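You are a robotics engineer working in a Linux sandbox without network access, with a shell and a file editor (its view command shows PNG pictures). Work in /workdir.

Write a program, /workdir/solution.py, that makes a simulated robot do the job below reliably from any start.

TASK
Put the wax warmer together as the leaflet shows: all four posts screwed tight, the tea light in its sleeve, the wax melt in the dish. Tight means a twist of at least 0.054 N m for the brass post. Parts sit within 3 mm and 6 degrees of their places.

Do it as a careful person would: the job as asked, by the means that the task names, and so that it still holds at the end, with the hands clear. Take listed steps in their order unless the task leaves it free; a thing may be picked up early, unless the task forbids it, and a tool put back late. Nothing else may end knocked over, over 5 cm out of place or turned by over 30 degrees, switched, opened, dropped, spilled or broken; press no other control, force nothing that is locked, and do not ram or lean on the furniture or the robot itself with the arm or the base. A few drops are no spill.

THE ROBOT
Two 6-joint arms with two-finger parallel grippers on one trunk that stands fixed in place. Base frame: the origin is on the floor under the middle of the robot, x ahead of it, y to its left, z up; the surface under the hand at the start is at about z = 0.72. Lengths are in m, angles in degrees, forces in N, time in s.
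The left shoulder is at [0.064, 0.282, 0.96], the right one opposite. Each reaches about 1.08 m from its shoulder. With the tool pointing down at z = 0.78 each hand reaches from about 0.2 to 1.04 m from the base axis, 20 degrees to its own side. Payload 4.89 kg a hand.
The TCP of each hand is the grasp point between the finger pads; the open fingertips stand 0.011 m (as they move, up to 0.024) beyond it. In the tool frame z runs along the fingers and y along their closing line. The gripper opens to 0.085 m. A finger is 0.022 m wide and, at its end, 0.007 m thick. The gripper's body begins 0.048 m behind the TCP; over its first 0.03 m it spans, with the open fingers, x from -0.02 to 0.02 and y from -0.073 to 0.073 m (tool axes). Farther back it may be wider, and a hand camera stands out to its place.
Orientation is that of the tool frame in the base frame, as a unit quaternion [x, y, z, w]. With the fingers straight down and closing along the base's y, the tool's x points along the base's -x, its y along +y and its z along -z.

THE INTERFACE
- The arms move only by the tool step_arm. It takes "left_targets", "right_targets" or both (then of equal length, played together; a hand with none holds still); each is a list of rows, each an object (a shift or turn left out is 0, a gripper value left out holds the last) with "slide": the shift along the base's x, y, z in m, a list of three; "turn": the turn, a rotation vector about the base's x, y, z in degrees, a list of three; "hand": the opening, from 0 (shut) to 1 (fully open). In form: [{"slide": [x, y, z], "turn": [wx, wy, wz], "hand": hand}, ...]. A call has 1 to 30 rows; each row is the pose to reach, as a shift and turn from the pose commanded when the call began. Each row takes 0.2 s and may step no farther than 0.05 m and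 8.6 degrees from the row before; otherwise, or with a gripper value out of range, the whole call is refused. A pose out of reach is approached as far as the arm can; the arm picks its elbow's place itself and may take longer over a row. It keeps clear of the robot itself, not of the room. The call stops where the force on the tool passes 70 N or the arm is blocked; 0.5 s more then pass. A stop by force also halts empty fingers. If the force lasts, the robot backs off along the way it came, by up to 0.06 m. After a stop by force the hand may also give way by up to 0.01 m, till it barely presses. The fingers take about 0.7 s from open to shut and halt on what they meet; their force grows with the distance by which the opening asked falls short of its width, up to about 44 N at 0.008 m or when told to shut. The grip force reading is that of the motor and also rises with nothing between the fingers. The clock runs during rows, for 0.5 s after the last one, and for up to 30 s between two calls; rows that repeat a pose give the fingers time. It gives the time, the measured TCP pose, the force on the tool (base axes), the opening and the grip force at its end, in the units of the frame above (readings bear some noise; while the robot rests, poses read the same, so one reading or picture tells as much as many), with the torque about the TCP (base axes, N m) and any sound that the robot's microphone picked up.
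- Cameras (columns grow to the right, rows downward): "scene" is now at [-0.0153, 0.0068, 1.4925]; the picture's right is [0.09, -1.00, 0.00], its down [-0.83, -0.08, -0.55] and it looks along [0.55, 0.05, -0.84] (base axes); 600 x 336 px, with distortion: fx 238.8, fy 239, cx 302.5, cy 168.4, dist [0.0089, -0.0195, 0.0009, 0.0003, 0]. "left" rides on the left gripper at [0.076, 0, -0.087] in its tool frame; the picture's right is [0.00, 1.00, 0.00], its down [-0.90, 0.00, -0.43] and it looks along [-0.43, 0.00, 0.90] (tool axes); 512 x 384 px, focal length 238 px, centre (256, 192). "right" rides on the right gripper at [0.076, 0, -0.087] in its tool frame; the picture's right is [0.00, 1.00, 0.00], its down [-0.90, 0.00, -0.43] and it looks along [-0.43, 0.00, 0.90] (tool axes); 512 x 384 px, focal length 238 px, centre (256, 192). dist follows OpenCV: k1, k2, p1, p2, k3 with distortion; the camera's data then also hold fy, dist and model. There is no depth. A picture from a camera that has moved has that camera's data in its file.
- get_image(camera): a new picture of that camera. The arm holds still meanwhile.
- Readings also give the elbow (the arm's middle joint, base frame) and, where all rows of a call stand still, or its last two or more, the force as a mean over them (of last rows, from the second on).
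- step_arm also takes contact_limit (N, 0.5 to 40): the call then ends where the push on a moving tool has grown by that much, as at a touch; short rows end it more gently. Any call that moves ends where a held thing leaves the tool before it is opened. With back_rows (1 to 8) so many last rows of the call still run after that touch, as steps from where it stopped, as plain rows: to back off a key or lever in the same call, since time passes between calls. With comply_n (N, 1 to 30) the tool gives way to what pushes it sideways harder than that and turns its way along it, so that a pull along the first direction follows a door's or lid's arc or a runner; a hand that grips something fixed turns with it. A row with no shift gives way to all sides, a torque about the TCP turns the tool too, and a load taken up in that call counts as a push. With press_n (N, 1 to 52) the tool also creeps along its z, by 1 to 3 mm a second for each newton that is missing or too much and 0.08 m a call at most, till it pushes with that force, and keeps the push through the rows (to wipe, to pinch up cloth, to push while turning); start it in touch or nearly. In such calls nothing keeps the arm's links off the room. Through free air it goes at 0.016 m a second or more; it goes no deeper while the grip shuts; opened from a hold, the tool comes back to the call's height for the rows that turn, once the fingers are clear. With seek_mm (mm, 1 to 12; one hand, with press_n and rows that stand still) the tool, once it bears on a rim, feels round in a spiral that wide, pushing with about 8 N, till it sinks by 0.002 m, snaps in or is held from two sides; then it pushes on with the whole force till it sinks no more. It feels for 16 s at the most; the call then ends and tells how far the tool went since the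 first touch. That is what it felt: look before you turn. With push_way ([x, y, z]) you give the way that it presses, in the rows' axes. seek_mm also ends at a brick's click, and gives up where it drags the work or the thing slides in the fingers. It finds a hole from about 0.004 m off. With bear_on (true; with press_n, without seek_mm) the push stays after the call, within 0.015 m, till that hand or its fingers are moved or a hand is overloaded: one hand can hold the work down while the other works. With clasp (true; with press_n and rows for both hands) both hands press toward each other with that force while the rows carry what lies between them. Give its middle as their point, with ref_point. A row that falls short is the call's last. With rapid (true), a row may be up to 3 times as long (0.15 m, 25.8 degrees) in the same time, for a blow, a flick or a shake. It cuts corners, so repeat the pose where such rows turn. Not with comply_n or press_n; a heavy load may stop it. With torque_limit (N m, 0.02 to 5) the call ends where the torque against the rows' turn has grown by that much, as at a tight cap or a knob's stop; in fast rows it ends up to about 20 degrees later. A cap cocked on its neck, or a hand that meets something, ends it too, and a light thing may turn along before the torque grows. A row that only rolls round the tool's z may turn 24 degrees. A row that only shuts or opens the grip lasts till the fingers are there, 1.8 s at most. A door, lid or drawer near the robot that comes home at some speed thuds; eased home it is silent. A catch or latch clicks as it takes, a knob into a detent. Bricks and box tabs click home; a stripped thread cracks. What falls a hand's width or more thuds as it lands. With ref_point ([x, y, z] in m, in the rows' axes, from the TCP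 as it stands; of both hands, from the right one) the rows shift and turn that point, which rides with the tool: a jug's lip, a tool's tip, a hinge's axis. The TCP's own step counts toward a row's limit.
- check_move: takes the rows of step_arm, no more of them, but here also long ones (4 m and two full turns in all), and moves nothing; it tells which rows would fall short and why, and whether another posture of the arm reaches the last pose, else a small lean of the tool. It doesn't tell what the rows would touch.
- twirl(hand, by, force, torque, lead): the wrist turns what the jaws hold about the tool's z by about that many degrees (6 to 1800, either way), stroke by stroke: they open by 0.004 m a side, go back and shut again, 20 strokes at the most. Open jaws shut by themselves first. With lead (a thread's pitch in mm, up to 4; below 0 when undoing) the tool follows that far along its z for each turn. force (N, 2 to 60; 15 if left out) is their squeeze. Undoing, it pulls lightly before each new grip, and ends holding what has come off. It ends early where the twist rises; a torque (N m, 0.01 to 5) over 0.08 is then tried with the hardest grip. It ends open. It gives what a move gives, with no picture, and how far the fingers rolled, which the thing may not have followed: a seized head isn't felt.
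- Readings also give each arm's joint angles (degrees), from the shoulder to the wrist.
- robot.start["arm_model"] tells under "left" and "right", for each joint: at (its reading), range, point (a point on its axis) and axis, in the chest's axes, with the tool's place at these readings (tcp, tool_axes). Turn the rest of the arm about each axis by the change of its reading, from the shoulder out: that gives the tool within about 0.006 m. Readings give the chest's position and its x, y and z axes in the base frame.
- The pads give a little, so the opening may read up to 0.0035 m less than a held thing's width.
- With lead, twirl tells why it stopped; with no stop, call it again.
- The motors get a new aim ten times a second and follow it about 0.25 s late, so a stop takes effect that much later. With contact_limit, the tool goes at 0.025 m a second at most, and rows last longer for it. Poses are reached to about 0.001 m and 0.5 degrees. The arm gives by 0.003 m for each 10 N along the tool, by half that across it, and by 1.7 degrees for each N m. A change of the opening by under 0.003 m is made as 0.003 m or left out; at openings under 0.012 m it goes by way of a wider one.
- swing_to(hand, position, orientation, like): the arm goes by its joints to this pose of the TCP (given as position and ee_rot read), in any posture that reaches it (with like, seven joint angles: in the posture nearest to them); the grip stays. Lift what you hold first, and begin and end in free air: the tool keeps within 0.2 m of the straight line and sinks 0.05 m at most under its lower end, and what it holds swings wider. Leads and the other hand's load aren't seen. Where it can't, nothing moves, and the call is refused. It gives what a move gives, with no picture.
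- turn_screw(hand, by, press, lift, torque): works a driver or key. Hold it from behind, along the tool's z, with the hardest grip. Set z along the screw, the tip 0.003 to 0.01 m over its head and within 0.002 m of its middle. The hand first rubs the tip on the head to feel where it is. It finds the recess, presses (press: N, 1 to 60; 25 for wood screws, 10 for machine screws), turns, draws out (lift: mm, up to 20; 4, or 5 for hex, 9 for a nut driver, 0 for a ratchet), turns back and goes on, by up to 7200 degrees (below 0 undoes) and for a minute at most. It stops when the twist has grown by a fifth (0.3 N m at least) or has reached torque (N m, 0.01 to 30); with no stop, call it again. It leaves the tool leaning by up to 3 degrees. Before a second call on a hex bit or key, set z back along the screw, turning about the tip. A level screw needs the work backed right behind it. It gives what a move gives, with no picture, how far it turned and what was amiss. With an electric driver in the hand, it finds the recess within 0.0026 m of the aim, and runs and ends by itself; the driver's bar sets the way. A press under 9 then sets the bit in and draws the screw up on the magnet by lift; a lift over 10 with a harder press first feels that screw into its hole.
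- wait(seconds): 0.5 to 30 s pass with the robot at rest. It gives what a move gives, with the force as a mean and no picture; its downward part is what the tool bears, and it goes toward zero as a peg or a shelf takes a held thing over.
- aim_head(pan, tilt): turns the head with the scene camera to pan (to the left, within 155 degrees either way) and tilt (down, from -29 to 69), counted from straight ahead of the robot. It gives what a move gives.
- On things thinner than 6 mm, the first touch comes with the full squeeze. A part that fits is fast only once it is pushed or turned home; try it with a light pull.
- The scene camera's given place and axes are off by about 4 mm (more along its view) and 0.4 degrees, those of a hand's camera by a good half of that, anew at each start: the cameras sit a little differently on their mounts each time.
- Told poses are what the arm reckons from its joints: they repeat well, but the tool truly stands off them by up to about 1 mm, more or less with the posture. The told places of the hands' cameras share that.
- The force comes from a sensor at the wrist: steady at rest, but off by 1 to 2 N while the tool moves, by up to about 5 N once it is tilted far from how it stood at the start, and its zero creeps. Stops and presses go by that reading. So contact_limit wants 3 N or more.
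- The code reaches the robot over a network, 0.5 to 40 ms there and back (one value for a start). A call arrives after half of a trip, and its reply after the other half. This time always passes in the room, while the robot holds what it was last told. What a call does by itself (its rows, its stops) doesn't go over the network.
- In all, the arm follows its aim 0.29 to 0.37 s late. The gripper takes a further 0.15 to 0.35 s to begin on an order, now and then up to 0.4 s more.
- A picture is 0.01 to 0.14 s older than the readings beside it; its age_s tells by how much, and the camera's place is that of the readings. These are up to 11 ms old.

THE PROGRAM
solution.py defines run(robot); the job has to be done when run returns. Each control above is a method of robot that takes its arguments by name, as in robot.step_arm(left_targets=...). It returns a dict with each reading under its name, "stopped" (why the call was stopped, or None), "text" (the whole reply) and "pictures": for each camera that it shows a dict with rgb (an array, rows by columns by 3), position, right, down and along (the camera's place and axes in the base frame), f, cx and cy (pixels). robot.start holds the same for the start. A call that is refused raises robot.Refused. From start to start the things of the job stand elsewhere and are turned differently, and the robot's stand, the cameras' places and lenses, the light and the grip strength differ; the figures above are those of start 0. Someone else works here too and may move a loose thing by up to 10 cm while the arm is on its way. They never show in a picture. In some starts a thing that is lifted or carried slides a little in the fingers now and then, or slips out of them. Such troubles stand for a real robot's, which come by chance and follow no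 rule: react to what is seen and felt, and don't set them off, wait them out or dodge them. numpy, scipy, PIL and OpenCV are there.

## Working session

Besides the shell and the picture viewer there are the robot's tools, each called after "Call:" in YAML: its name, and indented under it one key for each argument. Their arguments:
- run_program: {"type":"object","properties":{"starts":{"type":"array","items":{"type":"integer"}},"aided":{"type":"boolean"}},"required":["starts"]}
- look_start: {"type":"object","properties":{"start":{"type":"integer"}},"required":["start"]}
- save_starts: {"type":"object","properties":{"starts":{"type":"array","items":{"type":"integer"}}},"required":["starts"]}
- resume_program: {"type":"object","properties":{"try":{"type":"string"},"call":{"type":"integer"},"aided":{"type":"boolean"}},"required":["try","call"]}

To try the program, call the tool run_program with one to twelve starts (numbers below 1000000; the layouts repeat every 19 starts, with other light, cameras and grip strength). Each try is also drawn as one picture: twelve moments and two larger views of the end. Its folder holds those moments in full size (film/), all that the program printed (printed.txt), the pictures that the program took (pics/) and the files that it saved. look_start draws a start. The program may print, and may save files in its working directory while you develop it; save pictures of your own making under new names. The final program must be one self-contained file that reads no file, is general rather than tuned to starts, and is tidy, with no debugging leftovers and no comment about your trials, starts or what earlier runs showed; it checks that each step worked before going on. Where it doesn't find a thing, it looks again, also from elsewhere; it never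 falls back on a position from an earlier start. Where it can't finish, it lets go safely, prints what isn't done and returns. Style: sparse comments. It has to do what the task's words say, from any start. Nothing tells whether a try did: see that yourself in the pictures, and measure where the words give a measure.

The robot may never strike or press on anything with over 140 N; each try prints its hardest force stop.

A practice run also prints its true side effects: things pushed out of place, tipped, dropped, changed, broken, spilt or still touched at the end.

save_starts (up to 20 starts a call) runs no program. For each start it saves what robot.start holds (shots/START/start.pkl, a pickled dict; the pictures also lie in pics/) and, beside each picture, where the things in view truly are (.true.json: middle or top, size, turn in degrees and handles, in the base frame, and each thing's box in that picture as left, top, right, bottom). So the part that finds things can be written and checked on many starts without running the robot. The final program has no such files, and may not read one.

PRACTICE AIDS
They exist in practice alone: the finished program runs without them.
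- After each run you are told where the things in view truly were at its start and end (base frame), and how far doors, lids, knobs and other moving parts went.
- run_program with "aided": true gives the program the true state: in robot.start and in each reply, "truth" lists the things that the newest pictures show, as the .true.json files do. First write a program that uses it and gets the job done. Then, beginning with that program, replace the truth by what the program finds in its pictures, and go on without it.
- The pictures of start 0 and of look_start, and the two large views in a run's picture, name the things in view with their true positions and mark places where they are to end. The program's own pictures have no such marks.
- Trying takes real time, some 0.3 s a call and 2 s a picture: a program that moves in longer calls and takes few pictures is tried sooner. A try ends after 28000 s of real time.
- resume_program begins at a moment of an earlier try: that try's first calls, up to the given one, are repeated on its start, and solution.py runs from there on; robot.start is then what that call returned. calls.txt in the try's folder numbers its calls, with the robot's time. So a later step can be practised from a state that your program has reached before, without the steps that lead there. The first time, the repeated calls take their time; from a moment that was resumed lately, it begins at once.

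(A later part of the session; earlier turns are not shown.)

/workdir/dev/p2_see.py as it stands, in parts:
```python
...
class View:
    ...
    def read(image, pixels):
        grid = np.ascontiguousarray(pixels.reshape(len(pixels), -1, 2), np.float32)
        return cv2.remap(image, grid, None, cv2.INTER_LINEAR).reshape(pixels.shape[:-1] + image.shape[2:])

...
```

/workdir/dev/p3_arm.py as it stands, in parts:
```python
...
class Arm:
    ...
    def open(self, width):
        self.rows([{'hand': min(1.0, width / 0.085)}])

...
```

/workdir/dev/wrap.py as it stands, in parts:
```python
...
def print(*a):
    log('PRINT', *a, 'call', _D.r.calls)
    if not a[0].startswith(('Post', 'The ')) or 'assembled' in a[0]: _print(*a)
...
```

Call:
run_program:
  starts: [209,210,211,212,213,214,215,216,217,218]

```text
start 209: the program ran to its end; ended at 855 s after 467 calls; force stops 0; side effects: none; picture: runs/048_start209/film.png
truly, at the start (base frame, m): warmer base middle [0.434, 0.095, 0.733], turned -151.0 degrees; tea light middle [0.506, 0.206, 0.728], turned -92.0 degrees; amber glass sleeve middle [0.428, 0.34, 0.743], turned 150.0 degrees; top ring middle [0.433, -0.129, 0.727], turned 106.0 degrees; melt dish middle [0.465, -0.252, 0.732], turned 168.0 degrees; wax melt middle [0.554, -0.022, 0.73], turned -80.0 degrees; brass post middle [0.59, 0.337, 0.769], turned -90.0 degrees; brass post middle [0.59, 0.289, 0.769], turned -90.0 degrees; brass post middle [0.59, 0.241, 0.769], turned -90.0 degrees; brass post middle [0.59, 0.193, 0.769], turned -90.0 degrees; wax warmer leaflet middle [0.724, 0.145, 0.848], turned -94.0 degrees; lid middle [0.53, 0.703, 0.929], turned -90.0 degrees
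truly, at the end (base frame, m): warmer base middle [0.435, 0.097, 0.733], turned -151.0 degrees; tea light middle [0.435, 0.097, 0.748], turned -68.0 degrees; amber glass sleeve middle [0.434, 0.097, 0.763], turned 129.0 degrees; top ring middle [0.434, 0.097, 0.82], turned 118.0 degrees; melt dish middle [0.434, 0.097, 0.831], turned -169.0 degrees; wax melt middle [0.435, 0.097, 0.843], turned -47.0 degrees; brass post middle [0.396, 0.108, 0.778], turned -137.0 degrees; brass post middle [0.446, 0.135, 0.778], turned -171.0 degrees; brass post middle [0.423, 0.058, 0.778], turned -131.0 degrees; brass post middle [0.473, 0.086, 0.778], turned -112.0 degrees; wax warmer leaflet middle [0.724, 0.145, 0.848], turned -94.0 degrees
Post 1 is tight: it bore 0.092 N m.
Post 2 is tight: it bore 0.092 N m.
Post 3 is tight: it bore 0.092 N m.
Post 4 is tight: it bore 0.092 N m.
The tea light is in its place, 0.7 mm off.
The sleeve is in its place, 0.9 mm off.
The top ring is in its place, 0.7 mm off.
The dish is in its place, 0.3 mm off.
The wax melt is in its place, 0.9 mm off.
The wax warmer is assembled.

start 210: the program ran to its end; ended at 885 s after 470 calls; force stops 0; side effects: none; picture: runs/048_start210/film.png
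truly, at the start (base frame, m): warmer base middle [0.42, -0.085, 0.733], turned -175.0 degrees; tea light middle [0.561, 0.176, 0.728], turned -86.0 degrees; amber glass sleeve middle [0.485, 0.036, 0.743], turned -173.0 degrees; top ring middle [0.566, -0.082, 0.727], turned -180.0 degrees; melt dish middle [0.53, -0.289, 0.732], turned 72.0 degrees; wax melt middle [0.473, 0.122, 0.73], turned -96.0 degrees; brass post middle [0.64, 0.337, 0.769], turned -90.0 degrees; brass post middle [0.64, 0.289, 0.769], turned -90.0 degrees; brass post middle [0.64, 0.241, 0.769], turned -90.0 degrees; brass post middle [0.64, 0.193, 0.769], turned -90.0 degrees; address label middle [0.618, -0.415, 0.795], turned -90.0 degrees; label feeder middle [0.656, -0.415, 0.757], turned -90.0 degrees; wax warmer leaflet middle [0.79, 0.108, 0.848], turned -88.0 degrees; cedar candle tin middle [0.51, -0.41, 0.741], turned -90.0 degrees; wax melt box middle [0.425, -0.335, 0.736], turned -88.0 degrees
truly, at the end (base frame, m): warmer base middle [0.421, -0.085, 0.733], turned -176.0 degrees; tea light middle [0.42, -0.084, 0.748], turned -107.0 degrees; amber glass sleeve middle [0.42, -0.085, 0.763], turned 155.0 degrees; top ring middle [0.421, -0.085, 0.82], turned -176.0 degrees; melt dish middle [0.421, -0.085, 0.831], turned 104.0 degrees; wax melt middle [0.421, -0.085, 0.843], turned -121.0 degrees; brass post middle [0.447, -0.055, 0.778], turned 105.0 degrees; brass post middle [0.394, -0.115, 0.778], turned -106.0 degrees; brass post middle [0.39, -0.059, 0.778], turned -126.0 degrees; brass post middle [0.451, -0.111, 0.778], turned -111.0 degrees; wax melt box middle [0.425, -0.335, 0.736], turned -88.0 degrees; cedar candle tin middle [0.51, -0.41, 0.741], turned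 -90.0 degrees; address label middle [0.618, -0.415, 0.795], turned -90.0 degrees; wax warmer leaflet middle [0.79, 0.108, 0.848], turned -88.0 degrees
Post 1 is tight: it bore 0.092 N m.
Post 2 is tight: it bore 0.092 N m.
Post 3 is tight: it bore 0.092 N m.
Post 4 is tight: it bore 0.092 N m.
The tea light is in its place, 0.8 mm off.
The sleeve is in its place, 0.8 mm off.
The top ring is in its place, 0.3 mm off.
The dish is in its place, 0.4 mm off.
The wax melt is in its place, 0.6 mm off.
The wax warmer is assembled.

start 211: the program ran to its end; ended at 1293 s after 618 calls; force stops 0; side effects: none; picture: runs/048_start211/film.png
truly, at the start (base frame, m): warmer base middle [0.508, 0.001, 0.733], turned 40.0 degrees; tea light middle [0.54, 0.275, 0.728], turned -169.0 degrees; amber glass sleeve middle [0.529, 0.175, 0.743], turned -169.0 degrees; top ring middle [0.566, -0.228, 0.727], turned 110.0 degrees; melt dish middle [0.421, -0.125, 0.732], turned -96.0 degrees; wax melt middle [0.588, -0.126, 0.73], turned 177.0 degrees; brass post middle [0.64, 0.287, 0.769], turned -90.0 degrees; brass post middle [0.64, 0.239, 0.769], turned -90.0 degrees; brass post middle [0.64, 0.191, 0.769], turned -90.0 degrees; brass post middle [0.64, 0.143, 0.769], turned -90.0 degrees; wax warmer leaflet middle [0.795, 0.016, 0.848], turned -90.0 degrees; address label middle [0.618, -0.465, 0.795], turned -90.0 degrees; wax melt box middle [0.425, -0.385, 0.736], turned -88.0 degrees; label feeder middle [0.656, -0.465, 0.757], turned -90.0 degrees; cedar candle tin middle [0.51, -0.46, 0.741], turned -90.0 degrees; lid middle [0.58, 0.653, 0.929], turned -90.0 degrees
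truly, at the end (base frame, m): warmer base middle [0.508, 0.001, 0.733], turned 38.0 degrees; tea light middle [0.507, 0.002, 0.748], turned 179.0 degrees; amber glass sleeve middle [0.507, 0.001, 0.763], turned -161.0 degrees; top ring middle [0.508, 0.002, 0.82], turned -52.0 degrees; melt dish middle [0.508, 0.002, 0.831], turned -79.0 degrees; wax melt middle [0.508, 0.003, 0.843], turned -140.0 degrees; brass post middle [0.468, 0.006, 0.778], turned -132.0 degrees; brass post middle [0.513, 0.041, 0.778], turned -162.0 degrees; brass post middle [0.503, -0.038, 0.778], turned -122.0 degrees; brass post middle [0.547, -0.004, 0.778], turned -113.0 degrees; wax warmer leaflet middle [0.795, 0.016, 0.848], turned -90.0 degrees
Post 1 is tight: it bore 0.092 N m.
Post 2 is tight: it bore 0.092 N m.
Post 3 is tight: it bore 0.092 N m.
Post 4 is tight: it bore 0.092 N m.
The tea light is in its place, 1.0 mm off.
The sleeve is in its place, 0.7 mm off.
Trouble: the top ring has left the fingers.
Trouble: the top ring has left the fingers.
Trouble: the fingers met something on their way round the top ring.
Trouble: the top ring does not go in.
The top ring is in its place, 0.4 mm off.
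The dish is in its place, 0.6 mm off.
The wax melt is in its place, 0.7 mm off.
The wax warmer is assembled.

start 212: the program ran to its end; ended at 962 s after 515 calls; force stops 0; side effects: none; picture: runs/048_start212/film.png
truly, at the start (base frame, m): warmer base middle [0.475, 0.048, 0.733], turned 87.0 degrees; tea light middle [0.588, 0.142, 0.728], turned 49.0 degrees; amber glass sleeve middle [0.749, 0.313, 0.743], turned -121.0 degrees; top ring middle [0.516, -0.155, 0.727], turned 19.0 degrees; melt dish middle [0.598, 0.039, 0.732], turned 49.0 degrees; wax melt middle [0.367, -0.155, 0.73], turned 6.0 degrees; brass post middle [0.64, 0.287, 0.769], turned -90.0 degrees; brass post middle [0.64, 0.239, 0.769], turned -90.0 degrees; brass post middle [0.64, 0.191, 0.769], turned -90.0 degrees; brass post middle [0.64, 0.143, 0.769], turned -90.0 degrees; wax warmer leaflet middle [0.797, 0.015, 0.848], turned -91.0 degrees; address label middle [0.618, -0.465, 0.795], turned -90.0 degrees; label feeder middle [0.656, -0.465, 0.757], turned -90.0 degrees; wax melt box middle [0.425, -0.385, 0.736], turned -88.0 degrees; cedar candle tin middle [0.51, -0.46, 0.741], turned -90.0 degrees
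truly, at the end (base frame, m): warmer base middle [0.476, 0.049, 0.733], turned 87.0 degrees; tea light middle [0.476, 0.05, 0.748], turned 46.0 degrees; amber glass sleeve middle [0.476, 0.049, 0.763], turned -141.0 degrees; top ring middle [0.477, 0.049, 0.82], turned -3.0 degrees; melt dish middle [0.477, 0.048, 0.831], turned 1.0 degrees; wax melt middle [0.477, 0.048, 0.843], turned -17.0 degrees; brass post middle [0.447, 0.023, 0.778], turned -95.0 degrees; brass post middle [0.45, 0.079, 0.778], turned -149.0 degrees; brass post middle [0.503, 0.02, 0.778], turned -70.0 degrees; brass post middle [0.506, 0.076, 0.778], turned -118.0 degrees; wax warmer leaflet middle [0.797, 0.015, 0.848], turned -91.0 degrees
Post 1 is tight: it bore 0.065 N m.
Post 2 is tight: it bore 0.092 N m.
Trouble: the post has left the fingers.
Post 3 is tight: it bore 0.092 N m.
Post 4 is tight: it bore 0.092 N m.
The tea light is in its place, 1.4 mm off.
The sleeve is in its place, 0.8 mm off.
The top ring is in its place, 0.5 mm off.
The dish is in its place, 0.2 mm off.
The wax melt is in its place, 0.5 mm off.
The wax warmer is assembled.

start 213: the program ran to its end; ended at 892 s after 469 calls; force stops 0; side effects: none; picture: runs/048_start213/film.png
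truly, at the start (base frame, m): warmer base middle [0.431, -0.014, 0.733], turned -118.0 degrees; tea light middle [0.373, 0.099, 0.728], turned -35.0 degrees; amber glass sleeve middle [0.485, 0.11, 0.743], turned 72.0 degrees; top ring middle [0.485, -0.179, 0.727], turned 58.0 degrees; melt dish middle [0.334, -0.172, 0.732], turned -82.0 degrees; wax melt middle [0.599, -0.231, 0.73], turned -15.0 degrees; brass post middle [0.59, 0.287, 0.769], turned -90.0 degrees; brass post middle [0.59, 0.239, 0.769], turned -90.0 degrees; brass post middle [0.59, 0.191, 0.769], turned -90.0 degrees; brass post middle [0.59, 0.143, 0.769], turned -90.0 degrees; wax warmer leaflet middle [0.752, 0.03, 0.848], turned -89.0 degrees; address label middle [0.568, -0.465, 0.795], turned -90.0 degrees; label feeder middle [0.606, -0.465, 0.757], turned -90.0 degrees; wax melt box middle [0.375, -0.385, 0.736], turned -88.0 degrees; lid middle [0.53, 0.653, 0.929], turned -90.0 degrees; cedar candle tin middle [0.46, -0.46, 0.741], turned -90.0 degrees
truly, at the end (base frame, m): warmer base middle [0.431, -0.014, 0.733], turned -118.0 degrees; tea light middle [0.43, -0.014, 0.748], turned -50.0 degrees; amber glass sleeve middle [0.43, -0.015, 0.763], turned 114.0 degrees; top ring middle [0.431, -0.014, 0.82], turned 61.0 degrees; melt dish middle [0.43, -0.014, 0.831], turned -41.0 degrees; wax melt middle [0.43, -0.014, 0.843], turned -50.0 degrees; brass post middle [0.392, -0.026, 0.778], turned -103.0 degrees; brass post middle [0.419, 0.024, 0.778], turned -131.0 degrees; brass post middle [0.442, -0.053, 0.778], turned -99.0 degrees; brass post middle [0.469, -0.003, 0.778], turned -103.0 degrees; wax warmer leaflet middle [0.752, 0.03, 0.848], turned -89.0 degrees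; wax melt box middle [0.375, -0.385, 0.736], turned -88.0 degrees
Post 1 is tight: it bore 0.092 N m.
Post 2 is tight: it bore 0.092 N m.
Post 3 is tight: it bore 0.092 N m.
Post 4 is tight: it bore 0.092 N m.
The tea light is in its place, 1.4 mm off.
The sleeve is in its place, 1.2 mm off.
The top ring is in its place, 0.6 mm off.
The dish is in its place, 0.7 mm off.
The wax melt is in its place, 0.4 mm off.
The wax warmer is assembled.

start 214: the program ran to its end; ended at 883 s after 478 calls; force stops 0; side effects: none; picture: runs/048_start214/film.png
truly, at the start (base frame, m): warmer base middle [0.449, 0.075, 0.733], turned 104.0 degrees; tea light middle [0.472, 0.299, 0.728], turned -153.0 degrees; amber glass sleeve middle [0.422, 0.198, 0.743], turned -75.0 degrees; top ring middle [0.528, -0.252, 0.727], turned 174.0 degrees; melt dish middle [0.521, -0.061, 0.732], turned 162.0 degrees; wax melt middle [0.4, -0.143, 0.73], turned -102.0 degrees; brass post middle [0.64, 0.287, 0.769], turned -90.0 degrees; brass post middle [0.64, 0.239, 0.769], turned -90.0 degrees; brass post middle [0.64, 0.191, 0.769], turned -90.0 degrees; brass post middle [0.64, 0.143, 0.769], turned -90.0 degrees; wax warmer leaflet middle [0.793, -0.006, 0.848], turned -92.0 degrees; wax melt box middle [0.425, -0.385, 0.736], turned -88.0 degrees; address label middle [0.618, -0.465, 0.795], turned -90.0 degrees; knobbed pot lid middle [0.53, 0.6, 1.286], turned -15.0 degrees
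truly, at the end (base frame, m): warmer base middle [0.449, 0.076, 0.733], turned 104.0 degrees; tea light middle [0.449, 0.076, 0.748], turned 170.0 degrees; amber glass sleeve middle [0.448, 0.076, 0.763], turned -16.0 degrees; top ring middle [0.449, 0.076, 0.82], turned -165.0 degrees; melt dish middle [0.449, 0.076, 0.831], turned -174.0 degrees; wax melt middle [0.449, 0.076, 0.843], turned -107.0 degrees; brass post middle [0.414, 0.097, 0.778], turned -133.0 degrees; brass post middle [0.469, 0.111, 0.778], turned 174.0 degrees; brass post middle [0.428, 0.042, 0.778], turned -132.0 degrees; brass post middle [0.483, 0.056, 0.778], turned -106.0 degrees; wax warmer leaflet middle [0.793, -0.006, 0.848], turned -92.0 degrees
Post 1 is tight: it bore 0.092 N m.
Post 2 is tight: it bore 0.092 N m.
Post 3 is tight: it bore 0.078 N m.
Post 4 is tight: it bore 0.092 N m.
The tea light is in its place, 1.1 mm off.
The sleeve is in its place, 0.8 mm off.
The top ring is in its place, 0.6 mm off.
The dish is in its place, 0.1 mm off.
The wax melt is in its place, 0.3 mm off.
The wax warmer is assembled.

start 215: the program ran to its end; ended at 1020 s after 514 calls; force stops 0; side effects: none; picture: runs/048_start215/film.png
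truly, at the start (base frame, m): warmer base middle [0.588, 0.067, 0.733], turned -41.0 degrees; tea light middle [0.511, 0.344, 0.728], turned 36.0 degrees; amber glass sleeve middle [0.502, 0.203, 0.743], turned -41.0 degrees; top ring middle [0.555, -0.139, 0.727], turned -84.0 degrees; melt dish middle [0.432, -0.009, 0.732], turned 163.0 degrees; wax melt middle [0.428, -0.111, 0.73], turned -50.0 degrees; brass post middle [0.64, 0.337, 0.769], turned -90.0 degrees; brass post middle [0.64, 0.289, 0.769], turned -90.0 degrees; brass post middle [0.64, 0.241, 0.769], turned -90.0 degrees; brass post middle [0.64, 0.193, 0.769], turned -90.0 degrees; address label middle [0.618, -0.415, 0.795], turned -90.0 degrees; wax warmer leaflet middle [0.797, 0.08, 0.848], turned -89.0 degrees; label feeder middle [0.656, -0.415, 0.757], turned -90.0 degrees; cedar candle tin middle [0.51, -0.41, 0.741], turned -90.0 degrees; wax melt box middle [0.425, -0.335, 0.736], turned -88.0 degrees
truly, at the end (base frame, m): warmer base middle [0.589, 0.067, 0.733], turned -42.0 degrees; tea light middle [0.588, 0.067, 0.748], turned 35.0 degrees; amber glass sleeve middle [0.589, 0.067, 0.763], turned -23.0 degrees; top ring middle [0.589, 0.067, 0.82], turned -42.0 degrees; melt dish middle [0.589, 0.066, 0.831], turned 175.0 degrees; wax melt middle [0.588, 0.066, 0.843], turned -22.0 degrees; brass post middle [0.549, 0.065, 0.778], turned -126.0 degrees; brass post middle [0.587, 0.107, 0.778], turned -151.0 degrees; brass post middle [0.591, 0.027, 0.778], turned -112.0 degrees; brass post middle [0.629, 0.069, 0.778], turned -107.0 degrees; wax warmer leaflet middle [0.797, 0.08, 0.848], turned -89.0 degrees
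Post 1 is tight: it bore 0.092 N m.
Post 2 is tight: it bore 0.092 N m.
Post 3 is tight: it bore 0.092 N m.
Post 4 is tight: it bore 0.092 N m.
The tea light is in its place, 1.4 mm off.
The sleeve is in its place, 0.5 mm off.
Trouble: the top ring has left the fingers.
The top ring is in its place, 0.7 mm off.
Trouble: stopped in row 10 (right hand): the held thing left the tool; the commanded pose is now the measured one.
The dish is in its place, 0.7 mm off.
The wax melt is in its place, 0.8 mm off.
The wax warmer is assembled.

start 216: the program ran to its end; ended at 876 s after 473 calls; force stops 0; side effects: none; picture: runs/048_start216/film.png
truly, at the start (base frame, m): warmer base middle [0.563, 0.121, 0.733], turned -28.0 degrees; tea light middle [0.609, 0.265, 0.728], turned 42.0 degrees; amber glass sleeve middle [0.689, 0.177, 0.743], turned 117.0 degrees; top ring middle [0.703, -0.058, 0.727], turned -77.0 degrees; melt dish middle [0.585, -0.163, 0.732], turned -48.0 degrees; wax melt middle [0.682, -0.157, 0.73], turned 77.0 degrees; brass post middle [0.79, 0.287, 0.769], turned -90.0 degrees; brass post middle [0.79, 0.239, 0.769], turned -90.0 degrees; brass post middle [0.79, 0.191, 0.769], turned -90.0 degrees; brass post middle [0.79, 0.143, 0.769], turned -90.0 degrees; wax melt box middle [0.575, -0.385, 0.736], turned -88.0 degrees; wax warmer leaflet middle [0.936, -0.066, 0.848], turned -93.0 degrees; address label middle [0.768, -0.465, 0.795], turned -90.0 degrees; cedar candle tin middle [0.66, -0.46, 0.741], turned -90.0 degrees; label feeder middle [0.806, -0.465, 0.757], turned -90.0 degrees; tea light box middle [0.56, -0.52, 0.738], turned -88.0 degrees
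truly, at the end (base frame, m): warmer base middle [0.563, 0.122, 0.733], turned -27.0 degrees; tea light middle [0.563, 0.122, 0.748], turned 15.0 degrees; amber glass sleeve middle [0.563, 0.122, 0.763], turned 105.0 degrees; top ring middle [0.564, 0.123, 0.82], turned -27.0 degrees; melt dish middle [0.564, 0.123, 0.831], turned -85.0 degrees; wax melt middle [0.564, 0.123, 0.843], turned 39.0 degrees; brass post middle [0.525, 0.11, 0.778], turned -102.0 degrees; brass post middle [0.551, 0.16, 0.778], turned -137.0 degrees; brass post middle [0.576, 0.084, 0.778], turned -98.0 degrees; brass post middle [0.601, 0.134, 0.778], turned -103.0 degrees; wax warmer leaflet middle [0.936, -0.066, 0.848], turned -93.0 degrees
Post 1 is tight: it bore 0.092 N m.
Post 2 is tight: it bore 0.092 N m.
Post 3 is tight: it bore 0.092 N m.
Post 4 is tight: it bore 0.092 N m.
The tea light is in its place, 1.2 mm off.
The sleeve is in its place, 0.5 mm off.
The top ring is in its place, 0.9 mm off.
The dish is in its place, 0.4 mm off.
The wax melt is in its place, 0.7 mm off.
The wax warmer is assembled.

start 217: the program ran to its end; ended at 1041 s after 536 calls; force stops 0; side effects: none; picture: runs/048_start217/film.png
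truly, at the start (base frame, m): warmer base middle [0.519, -0.181, 0.733], turned 149.0 degrees; tea light middle [0.5, 0.337, 0.728], turned -146.0 degrees; amber glass sleeve middle [0.677, -0.04, 0.743], turned -55.0 degrees; top ring middle [0.672, -0.185, 0.727], turned -91.0 degrees; melt dish middle [0.557, 0.067, 0.732], turned 94.0 degrees; wax melt middle [0.598, -0.072, 0.73], turned 91.0 degrees; brass post middle [0.69, 0.337, 0.769], turned -90.0 degrees; brass post middle [0.69, 0.289, 0.769], turned -90.0 degrees; brass post middle [0.69, 0.241, 0.769], turned -90.0 degrees; brass post middle [0.69, 0.193, 0.769], turned -90.0 degrees; address label middle [0.668, -0.415, 0.795], turned -90.0 degrees; wax melt box middle [0.475, -0.335, 0.736], turned -88.0 degrees; cedar candle tin middle [0.56, -0.41, 0.741], turned -90.0 degrees; label feeder middle [0.706, -0.415, 0.757], turned -90.0 degrees; tea light box middle [0.46, -0.47, 0.738], turned -88.0 degrees; fig candle tin middle [0.56, -0.5, 0.741], turned -90.0 degrees
truly, at the end (base frame, m): warmer base middle [0.519, -0.178, 0.733], turned 147.0 degrees; tea light middle [0.519, -0.179, 0.748], turned -169.0 degrees; amber glass sleeve middle [0.519, -0.178, 0.763], turned -21.0 degrees; top ring middle [0.519, -0.179, 0.82], turned -33.0 degrees; melt dish middle [0.519, -0.179, 0.831], turned 93.0 degrees; wax melt middle [0.519, -0.179, 0.843], turned 53.0 degrees; brass post middle [0.48, -0.187, 0.778], turned -113.0 degrees; brass post middle [0.511, -0.139, 0.778], turned -139.0 degrees; brass post middle [0.527, -0.217, 0.778], turned -103.0 degrees; brass post middle [0.558, -0.17, 0.778], turned -114.0 degrees; wax melt box middle [0.475, -0.335, 0.736], turned -88.0 degrees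; cedar candle tin middle [0.56, -0.41, 0.741], turned -90.0 degrees; address label middle [0.668, -0.415, 0.795], turned -90.0 degrees; label feeder middle [0.706, -0.415, 0.757], turned -90.0 degrees; tea light box middle [0.46, -0.47, 0.738], turned -88.0 degrees; fig candle tin middle [0.56, -0.5, 0.741], turned -90.0 degrees
Post 1 is tight: it bore 0.092 N m.
Post 2 is tight: it bore 0.092 N m.
Post 3 is tight: it bore 0.092 N m.
Post 4 is tight: it bore 0.092 N m.
Trouble: the fingers did not close on the tea light.
The tea light is in its place, 1.5 mm off.
The sleeve is in its place, 0.5 mm off.
The top ring is in its place, 0.6 mm off.
Trouble: the dish has left the fingers.
The dish is in its place, 0.7 mm off.
The wax melt is in its place, 0.6 mm off.
The wax warmer is assembled.

start 218: the program ran to its end; ended at 930 s after 479 calls; force stops 0; side effects: none; picture: runs/048_start218/film.png
truly, at the start (base frame, m): warmer base middle [0.578, -0.019, 0.733], turned 13.0 degrees; tea light middle [0.399, 0.306, 0.728], turned 31.0 degrees; amber glass sleeve middle [0.561, 0.165, 0.743], turned 163.0 degrees; top ring middle [0.589, -0.184, 0.727], turned 8.0 degrees; melt dish middle [0.392, -0.117, 0.732], turned 81.0 degrees; wax melt middle [0.451, -0.009, 0.73], turned -17.0 degrees; brass post middle [0.64, 0.287, 0.769], turned -90.0 degrees; brass post middle [0.64, 0.239, 0.769], turned -90.0 degrees; brass post middle [0.64, 0.191, 0.769], turned -90.0 degrees; brass post middle [0.64, 0.143, 0.769], turned -90.0 degrees; wax warmer leaflet middle [0.784, -0.003, 0.848], turned -86.0 degrees; wax melt box middle [0.425, -0.385, 0.736], turned -88.0 degrees; address label middle [0.618, -0.465, 0.795], turned -90.0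 degrees; cedar candle tin middle [0.51, -0.46, 0.741], turned -90.0 degrees; lid middle [0.58, 0.653, 0.929], turned -90.0 degrees
truly, at the end (base frame, m): warmer base middle [0.58, -0.017, 0.733], turned 10.0 degrees; tea light middle [0.58, -0.017, 0.748], turned -10.0 degrees; amber glass sleeve middle [0.58, -0.017, 0.763], turned 175.0 degrees; top ring middle [0.58, -0.017, 0.82], turned 10.0 degrees; melt dish middle [0.58, -0.016, 0.831], turned 66.0 degrees; wax melt middle [0.579, -0.017, 0.843], turned -42.0 degrees; brass post middle [0.548, 0.007, 0.778], turned -152.0 degrees; brass post middle [0.603, 0.016, 0.778], turned 171.0 degrees; brass post middle [0.557, -0.049, 0.778], turned -149.0 degrees; brass post middle [0.613, -0.04, 0.778], turned -116.0 degrees; wax warmer leaflet middle [0.784, -0.003, 0.848], turned -86.0 degrees
Post 1 is tight: it bore 0.078 N m.
Post 2 is tight: it bore 0.092 N m.
Post 3 is tight: it bore 0.092 N m.
Post 4 is tight: it bore 0.092 N m.
The tea light is in its place, 0.9 mm off.
The sleeve is in its place, 0.8 mm off.
The top ring is in its place, 0.9 mm off.
The dish is in its place, 0.9 mm off.
The wax melt is in its place, 0.9 mm off.
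The wax warmer is assembled.
```

View /workdir/runs/048_start211/film.png

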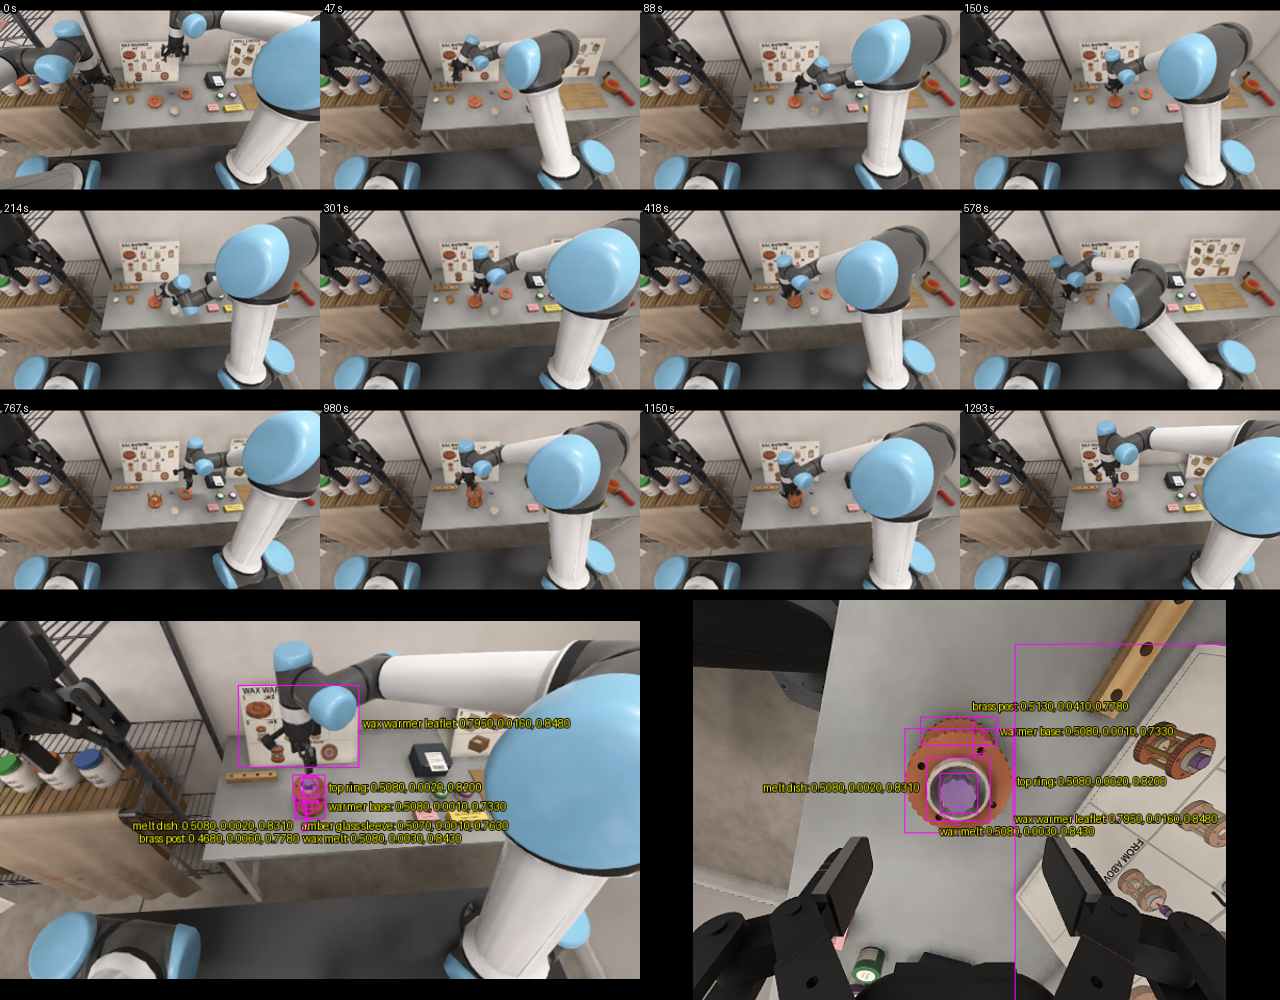

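```bash
cd /workdir; ls runs/048_start211; ls runs/048_start211/pics | grep png | tr '\n' ' ' | cut -c1-1500; echo; grep -n get_image runs/048_start211/calls.txt | awk -F: '{print $2}' | awk '{printf "%s@%s ", $1,$2}'
```

```text
calls.txt
film
film.png
pics
printed.txt
solution.py
000_left.png 000_right.png 000_scene.png 003_right.png 007_right.png 010_right.png 013_right.png 016_right.png 019_right.png 023_right.png 039_right.png 057_right.png 104_right.png 116_right.png 131_right.png 177_right.png 187_right.png 204_right.png 244_right.png 258_right.png 275_right.png 316_right.png 319_right.png 333_right.png 345_right.png 347_right.png 349_right.png 351_right.png 354_right.png 357_right.png 370_right.png 385_right.png 387_right.png 389_right.png 391_right.png 393_right.png 396_right.png 410_right.png 412_right.png 414_right.png 416_right.png 421_right.png 436_right.png 438_right.png 440_right.png 442_right.png 447_right.png 458_right.png 460_right.png 462_right.png 464_right.png 468_right.png 470_right.png 472_right.png 476_right.png 490_right.png 557_right.png 559_right.png 561_right.png 564_right.png 568_right.png 579_right.png 593_right.png 595_right.png 597_right.png 599_right.png 601_right.png 604_right.png 616_right.png 629_right.png 631_right.png 633_right.png 635_right.png 637_right.png 640_right.png 653_right.png 668_right.png 670_right.png 672_right.png 674_right.png 

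3@3.7 6@17.9 8@22.2 10@27.6 12@34.1 14@42.2 17@47.3 30@65.2 44@96.5 82@174.6 92@190.9 105@223.0 145@304.7 154@318.2 169@355.5 206@431.7 219@452.1 234@491.1 273@569.1 276@573.8 289@594.5 300@626.2 302@632.5 304@636.5 306@640.4 308@643.9 311@648.1 324@667.8 338@696.0 340@702.1 342@706.1 344@710.0 346@713.3 349@717.0 362@737.6 364@742.7 366@746.7 368@750.6 372@768.3 387@791.7 389@796.7 391@800.7 393@804.6 397@823.4 408@842.1 410@847.2 412@851.2 414@855.1 417@885.3 419@889.2 421@893.2 425@914.4 438@936.5 503@1077.9 505@1082.8 507@1086.8 509@1090.8 513@1113.3 524@1130.9 537@1155.4 539@1160.8 541@1164.8 543@1168.7 545@1171.8 548@1174.9 560@1193.4 572@1215.9 574@1221.2 576@1225.1 578@1229.1 580@1232.2 583@1235.1 596@1254.9 610@1277.2 612@1282.3 614@1286.2 616@1290.1 
```

```bash
cd /workdir/runs/048_start211; python3 - <<'EOF'
from PIL import Image, ImageDraw
ids=[393,396,410,414,421,436,440,447,458,462,470,476,490,557,559,564]
W,H=320,240
im=Image.new('RGB',(4*W,4*H))
for k,i in enumerate(ids):
    p=Image.open(f'pics/{i:03d}_right.png').convert('RGB').resize((W,H)); ImageDraw.Draw(p).text((4,4),str(i),fill='yellow')
    im.paste(p,(k%4*W,k//4*H))
im.save('/tmp/m211.png')
EOF
```

```text
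(no output)
```

View /tmp/m211.png

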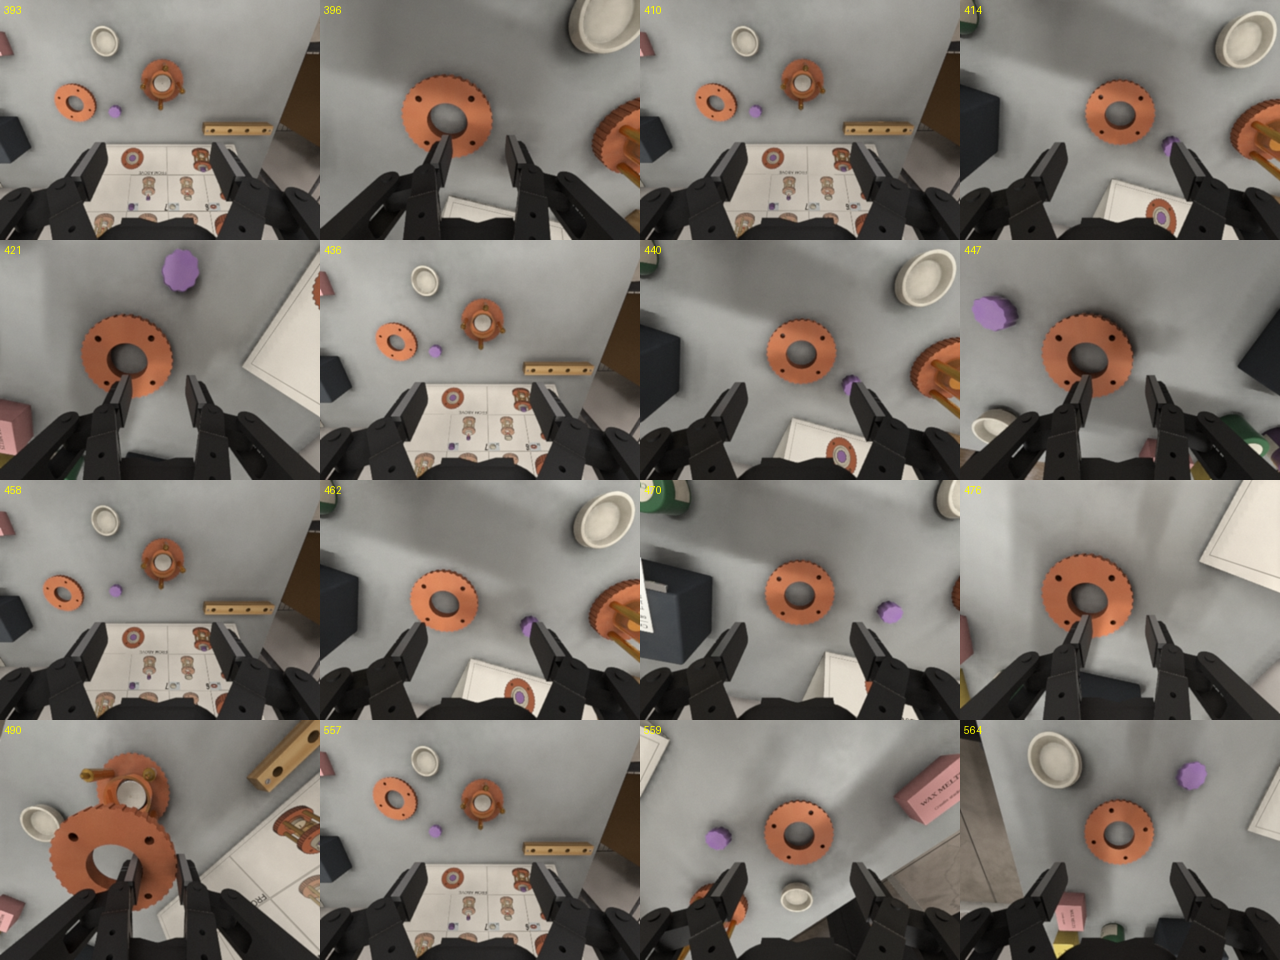

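```bash
cd /workdir; python3 - <<'EOF'
import glob,re,os,collections
c=collections.Counter(); n=0
for d in sorted(glob.glob('runs/03[06]_start*')+glob.glob('runs/04[2-6]_start*')):
    f=d+'/log.txt'
    if not os.path.exists(f): continue
    L=open(f).read().split('\n'); 
    if not any('find_rack (' in l for l in L): continue
    n+=1; cur=None; ev=[]; tclose=0; force=None
    for l in L:
        m=re.search(r'plan_grasp ([a-z ]+) at',l)
        if m: cur=m.group(1)
        m=re.search(r'^\s*([\d.]+) close \((.*?), (.*?)\)',l)
        if m: tclose=float(m.group(1)); force=m.group(3); w=m.group(2)
        if 'Trouble' in l and 'left the' in l:
            c[cur]+=1; ev.append((cur,round(float(l.split()[0])-tclose,1),w,force))
    if ev: print(d[5:],ev)
print(n,c)
EOF
sed -n '349,362p;372,387p' runs/048_start211/calls.txt | tr '\n' ';'
```

```text
030_start63 [('post', 3.3, '0.0118', '31.8')]
030_start64 [('post', 1.5, '0.012', '27.1'), ('dish', 1.4, '0.058', '26.7'), ('dish', 4.5, '0.0576', '26.7'), ('wax melt', 5.4, '0.0316', '26.9')]
036_start20 [('post', 0.0, '0.0', '31.5')]
036_start21 [('sleeve', 0.0, '0.0', '17.1'), ('dish', 0.0, '0.0', '17.4')]
036_start22 [('post', 1.3, '0.012', '42.7'), ('post', 0.0, '0.0', '34.6'), ('post', 0.0, '0.0', '34.9'), ('post', 7.7, '0.012', '43.2'), ('tea light', 0.0, '0.0', '33.4'), ('sleeve', 0.0, '0.0', '34.6')]
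036_start23 [('post', 0.0, '0.0', '20.3'), ('tea light', 0.0, '0.0', '19.9'), ('sleeve', 0.0, '0.0', '13.2'), ('top ring', 0.0, '0.0', '20.1'), ('dish', 1.4, '0.0577', '24.4'), ('dish', 0.0, '0.0', '20.3'), ('wax melt', 0.0, '0.0', '19.3')]
036_start24 [('tea light', 0.0, '0.0', '26.6'), ('sleeve', 0.0, '0.0', '21.2'), ('top ring', 0.0, '0.0', '16.8'), ('dish', 0.0, '0.0', '26.8')]
036_start25 [('post', 0.0, '0.0', '25.8'), ('tea light', 0.0, '0.0', '25.3'), ('top ring', 0.0, '0.0', '22.7')]
036_start26 [('post', 0.0, '0.0', '33.3'), ('post', 0.0, '0.0', '33.0'), ('post', 0.0, '0.0', '33.0'), ('tea light', 0.0, '0.0', '32.7'), ('top ring', 0.0, '0.0', '21.5'), ('dish', 0.0, '0.0', '33.3'), ('wax melt', 0.0, '0.0', '29.1')]
036_start27 [('tea light', 0.0, '0.0', '18.2'), ('sleeve', 0.0, '0.0', '18.4'), ('top ring', 0.0, '0.0', '17.5')]
042_start103 [('post', 6.4, '0.012', '41.8')]
042_start109 [('post', 3.9, '0.012', '20.8')]
042_start111 [('post', 1.8, '0.012', '24.4'), ('dish', 4.7, '0.0576', '24.7')]
042_start112 [('post', 3.2, '0.012', '38.8'), ('post', 3.5, '0.012', '38.9')]
042_start113 [('post', 17.1, '0.012', '26.9')]
042_start114 [('post', 1.4, '0.0121', '26.6')]
044_start125 [('post', 1.6, '0.0119', '28.9'), ('dish', 3.7, '0.058', '28.1'), ('dish', 4.9, '0.0577', '28.4')]
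044_start130 [('top ring', 4.2, '0.0307', '28.8')]
045_start132 [('sleeve', 1.7, '0.0536', '20.2')]
045_start137 [('post', 6.3, '0.012', '33.5'), ('dish', 4.1, '0.0576', '33.6')]
51 Counter({'post': 21, 'dish': 11, 'sleeve': 6, 'tea light': 6, 'top ring': 6, 'wax melt': 3})
349 717.0 s get_image;350 718.6 s step_arm;351 719.9 s step_arm;352 721.2 s step_arm;353 722.5 s step_arm;354 725.2 s step_arm;355 727.4 s step_arm;356 728.7 s step_arm;357 730.2 s wait;358 731.7 s step_arm;359 733.0 s step_arm;360 735.1 s step_arm;361 737.6 s step_arm;362 737.6 s get_image;372 768.3 s get_image;373 769.7 s step_arm;374 771.0 s step_arm;375 772.3 s step_arm;376 775.0 s step_arm;377 776.3 s step_arm;378 777.5 s step_arm;379 778.9 s step_arm;380 781.0 s step_arm;381 782.4 s step_arm;382 783.9 s wait;383 785.4 s step_arm;384 786.7 s step_arm;385 788.8 s step_arm;386 791.7 s step_arm;387 791.7 s get_image;
```

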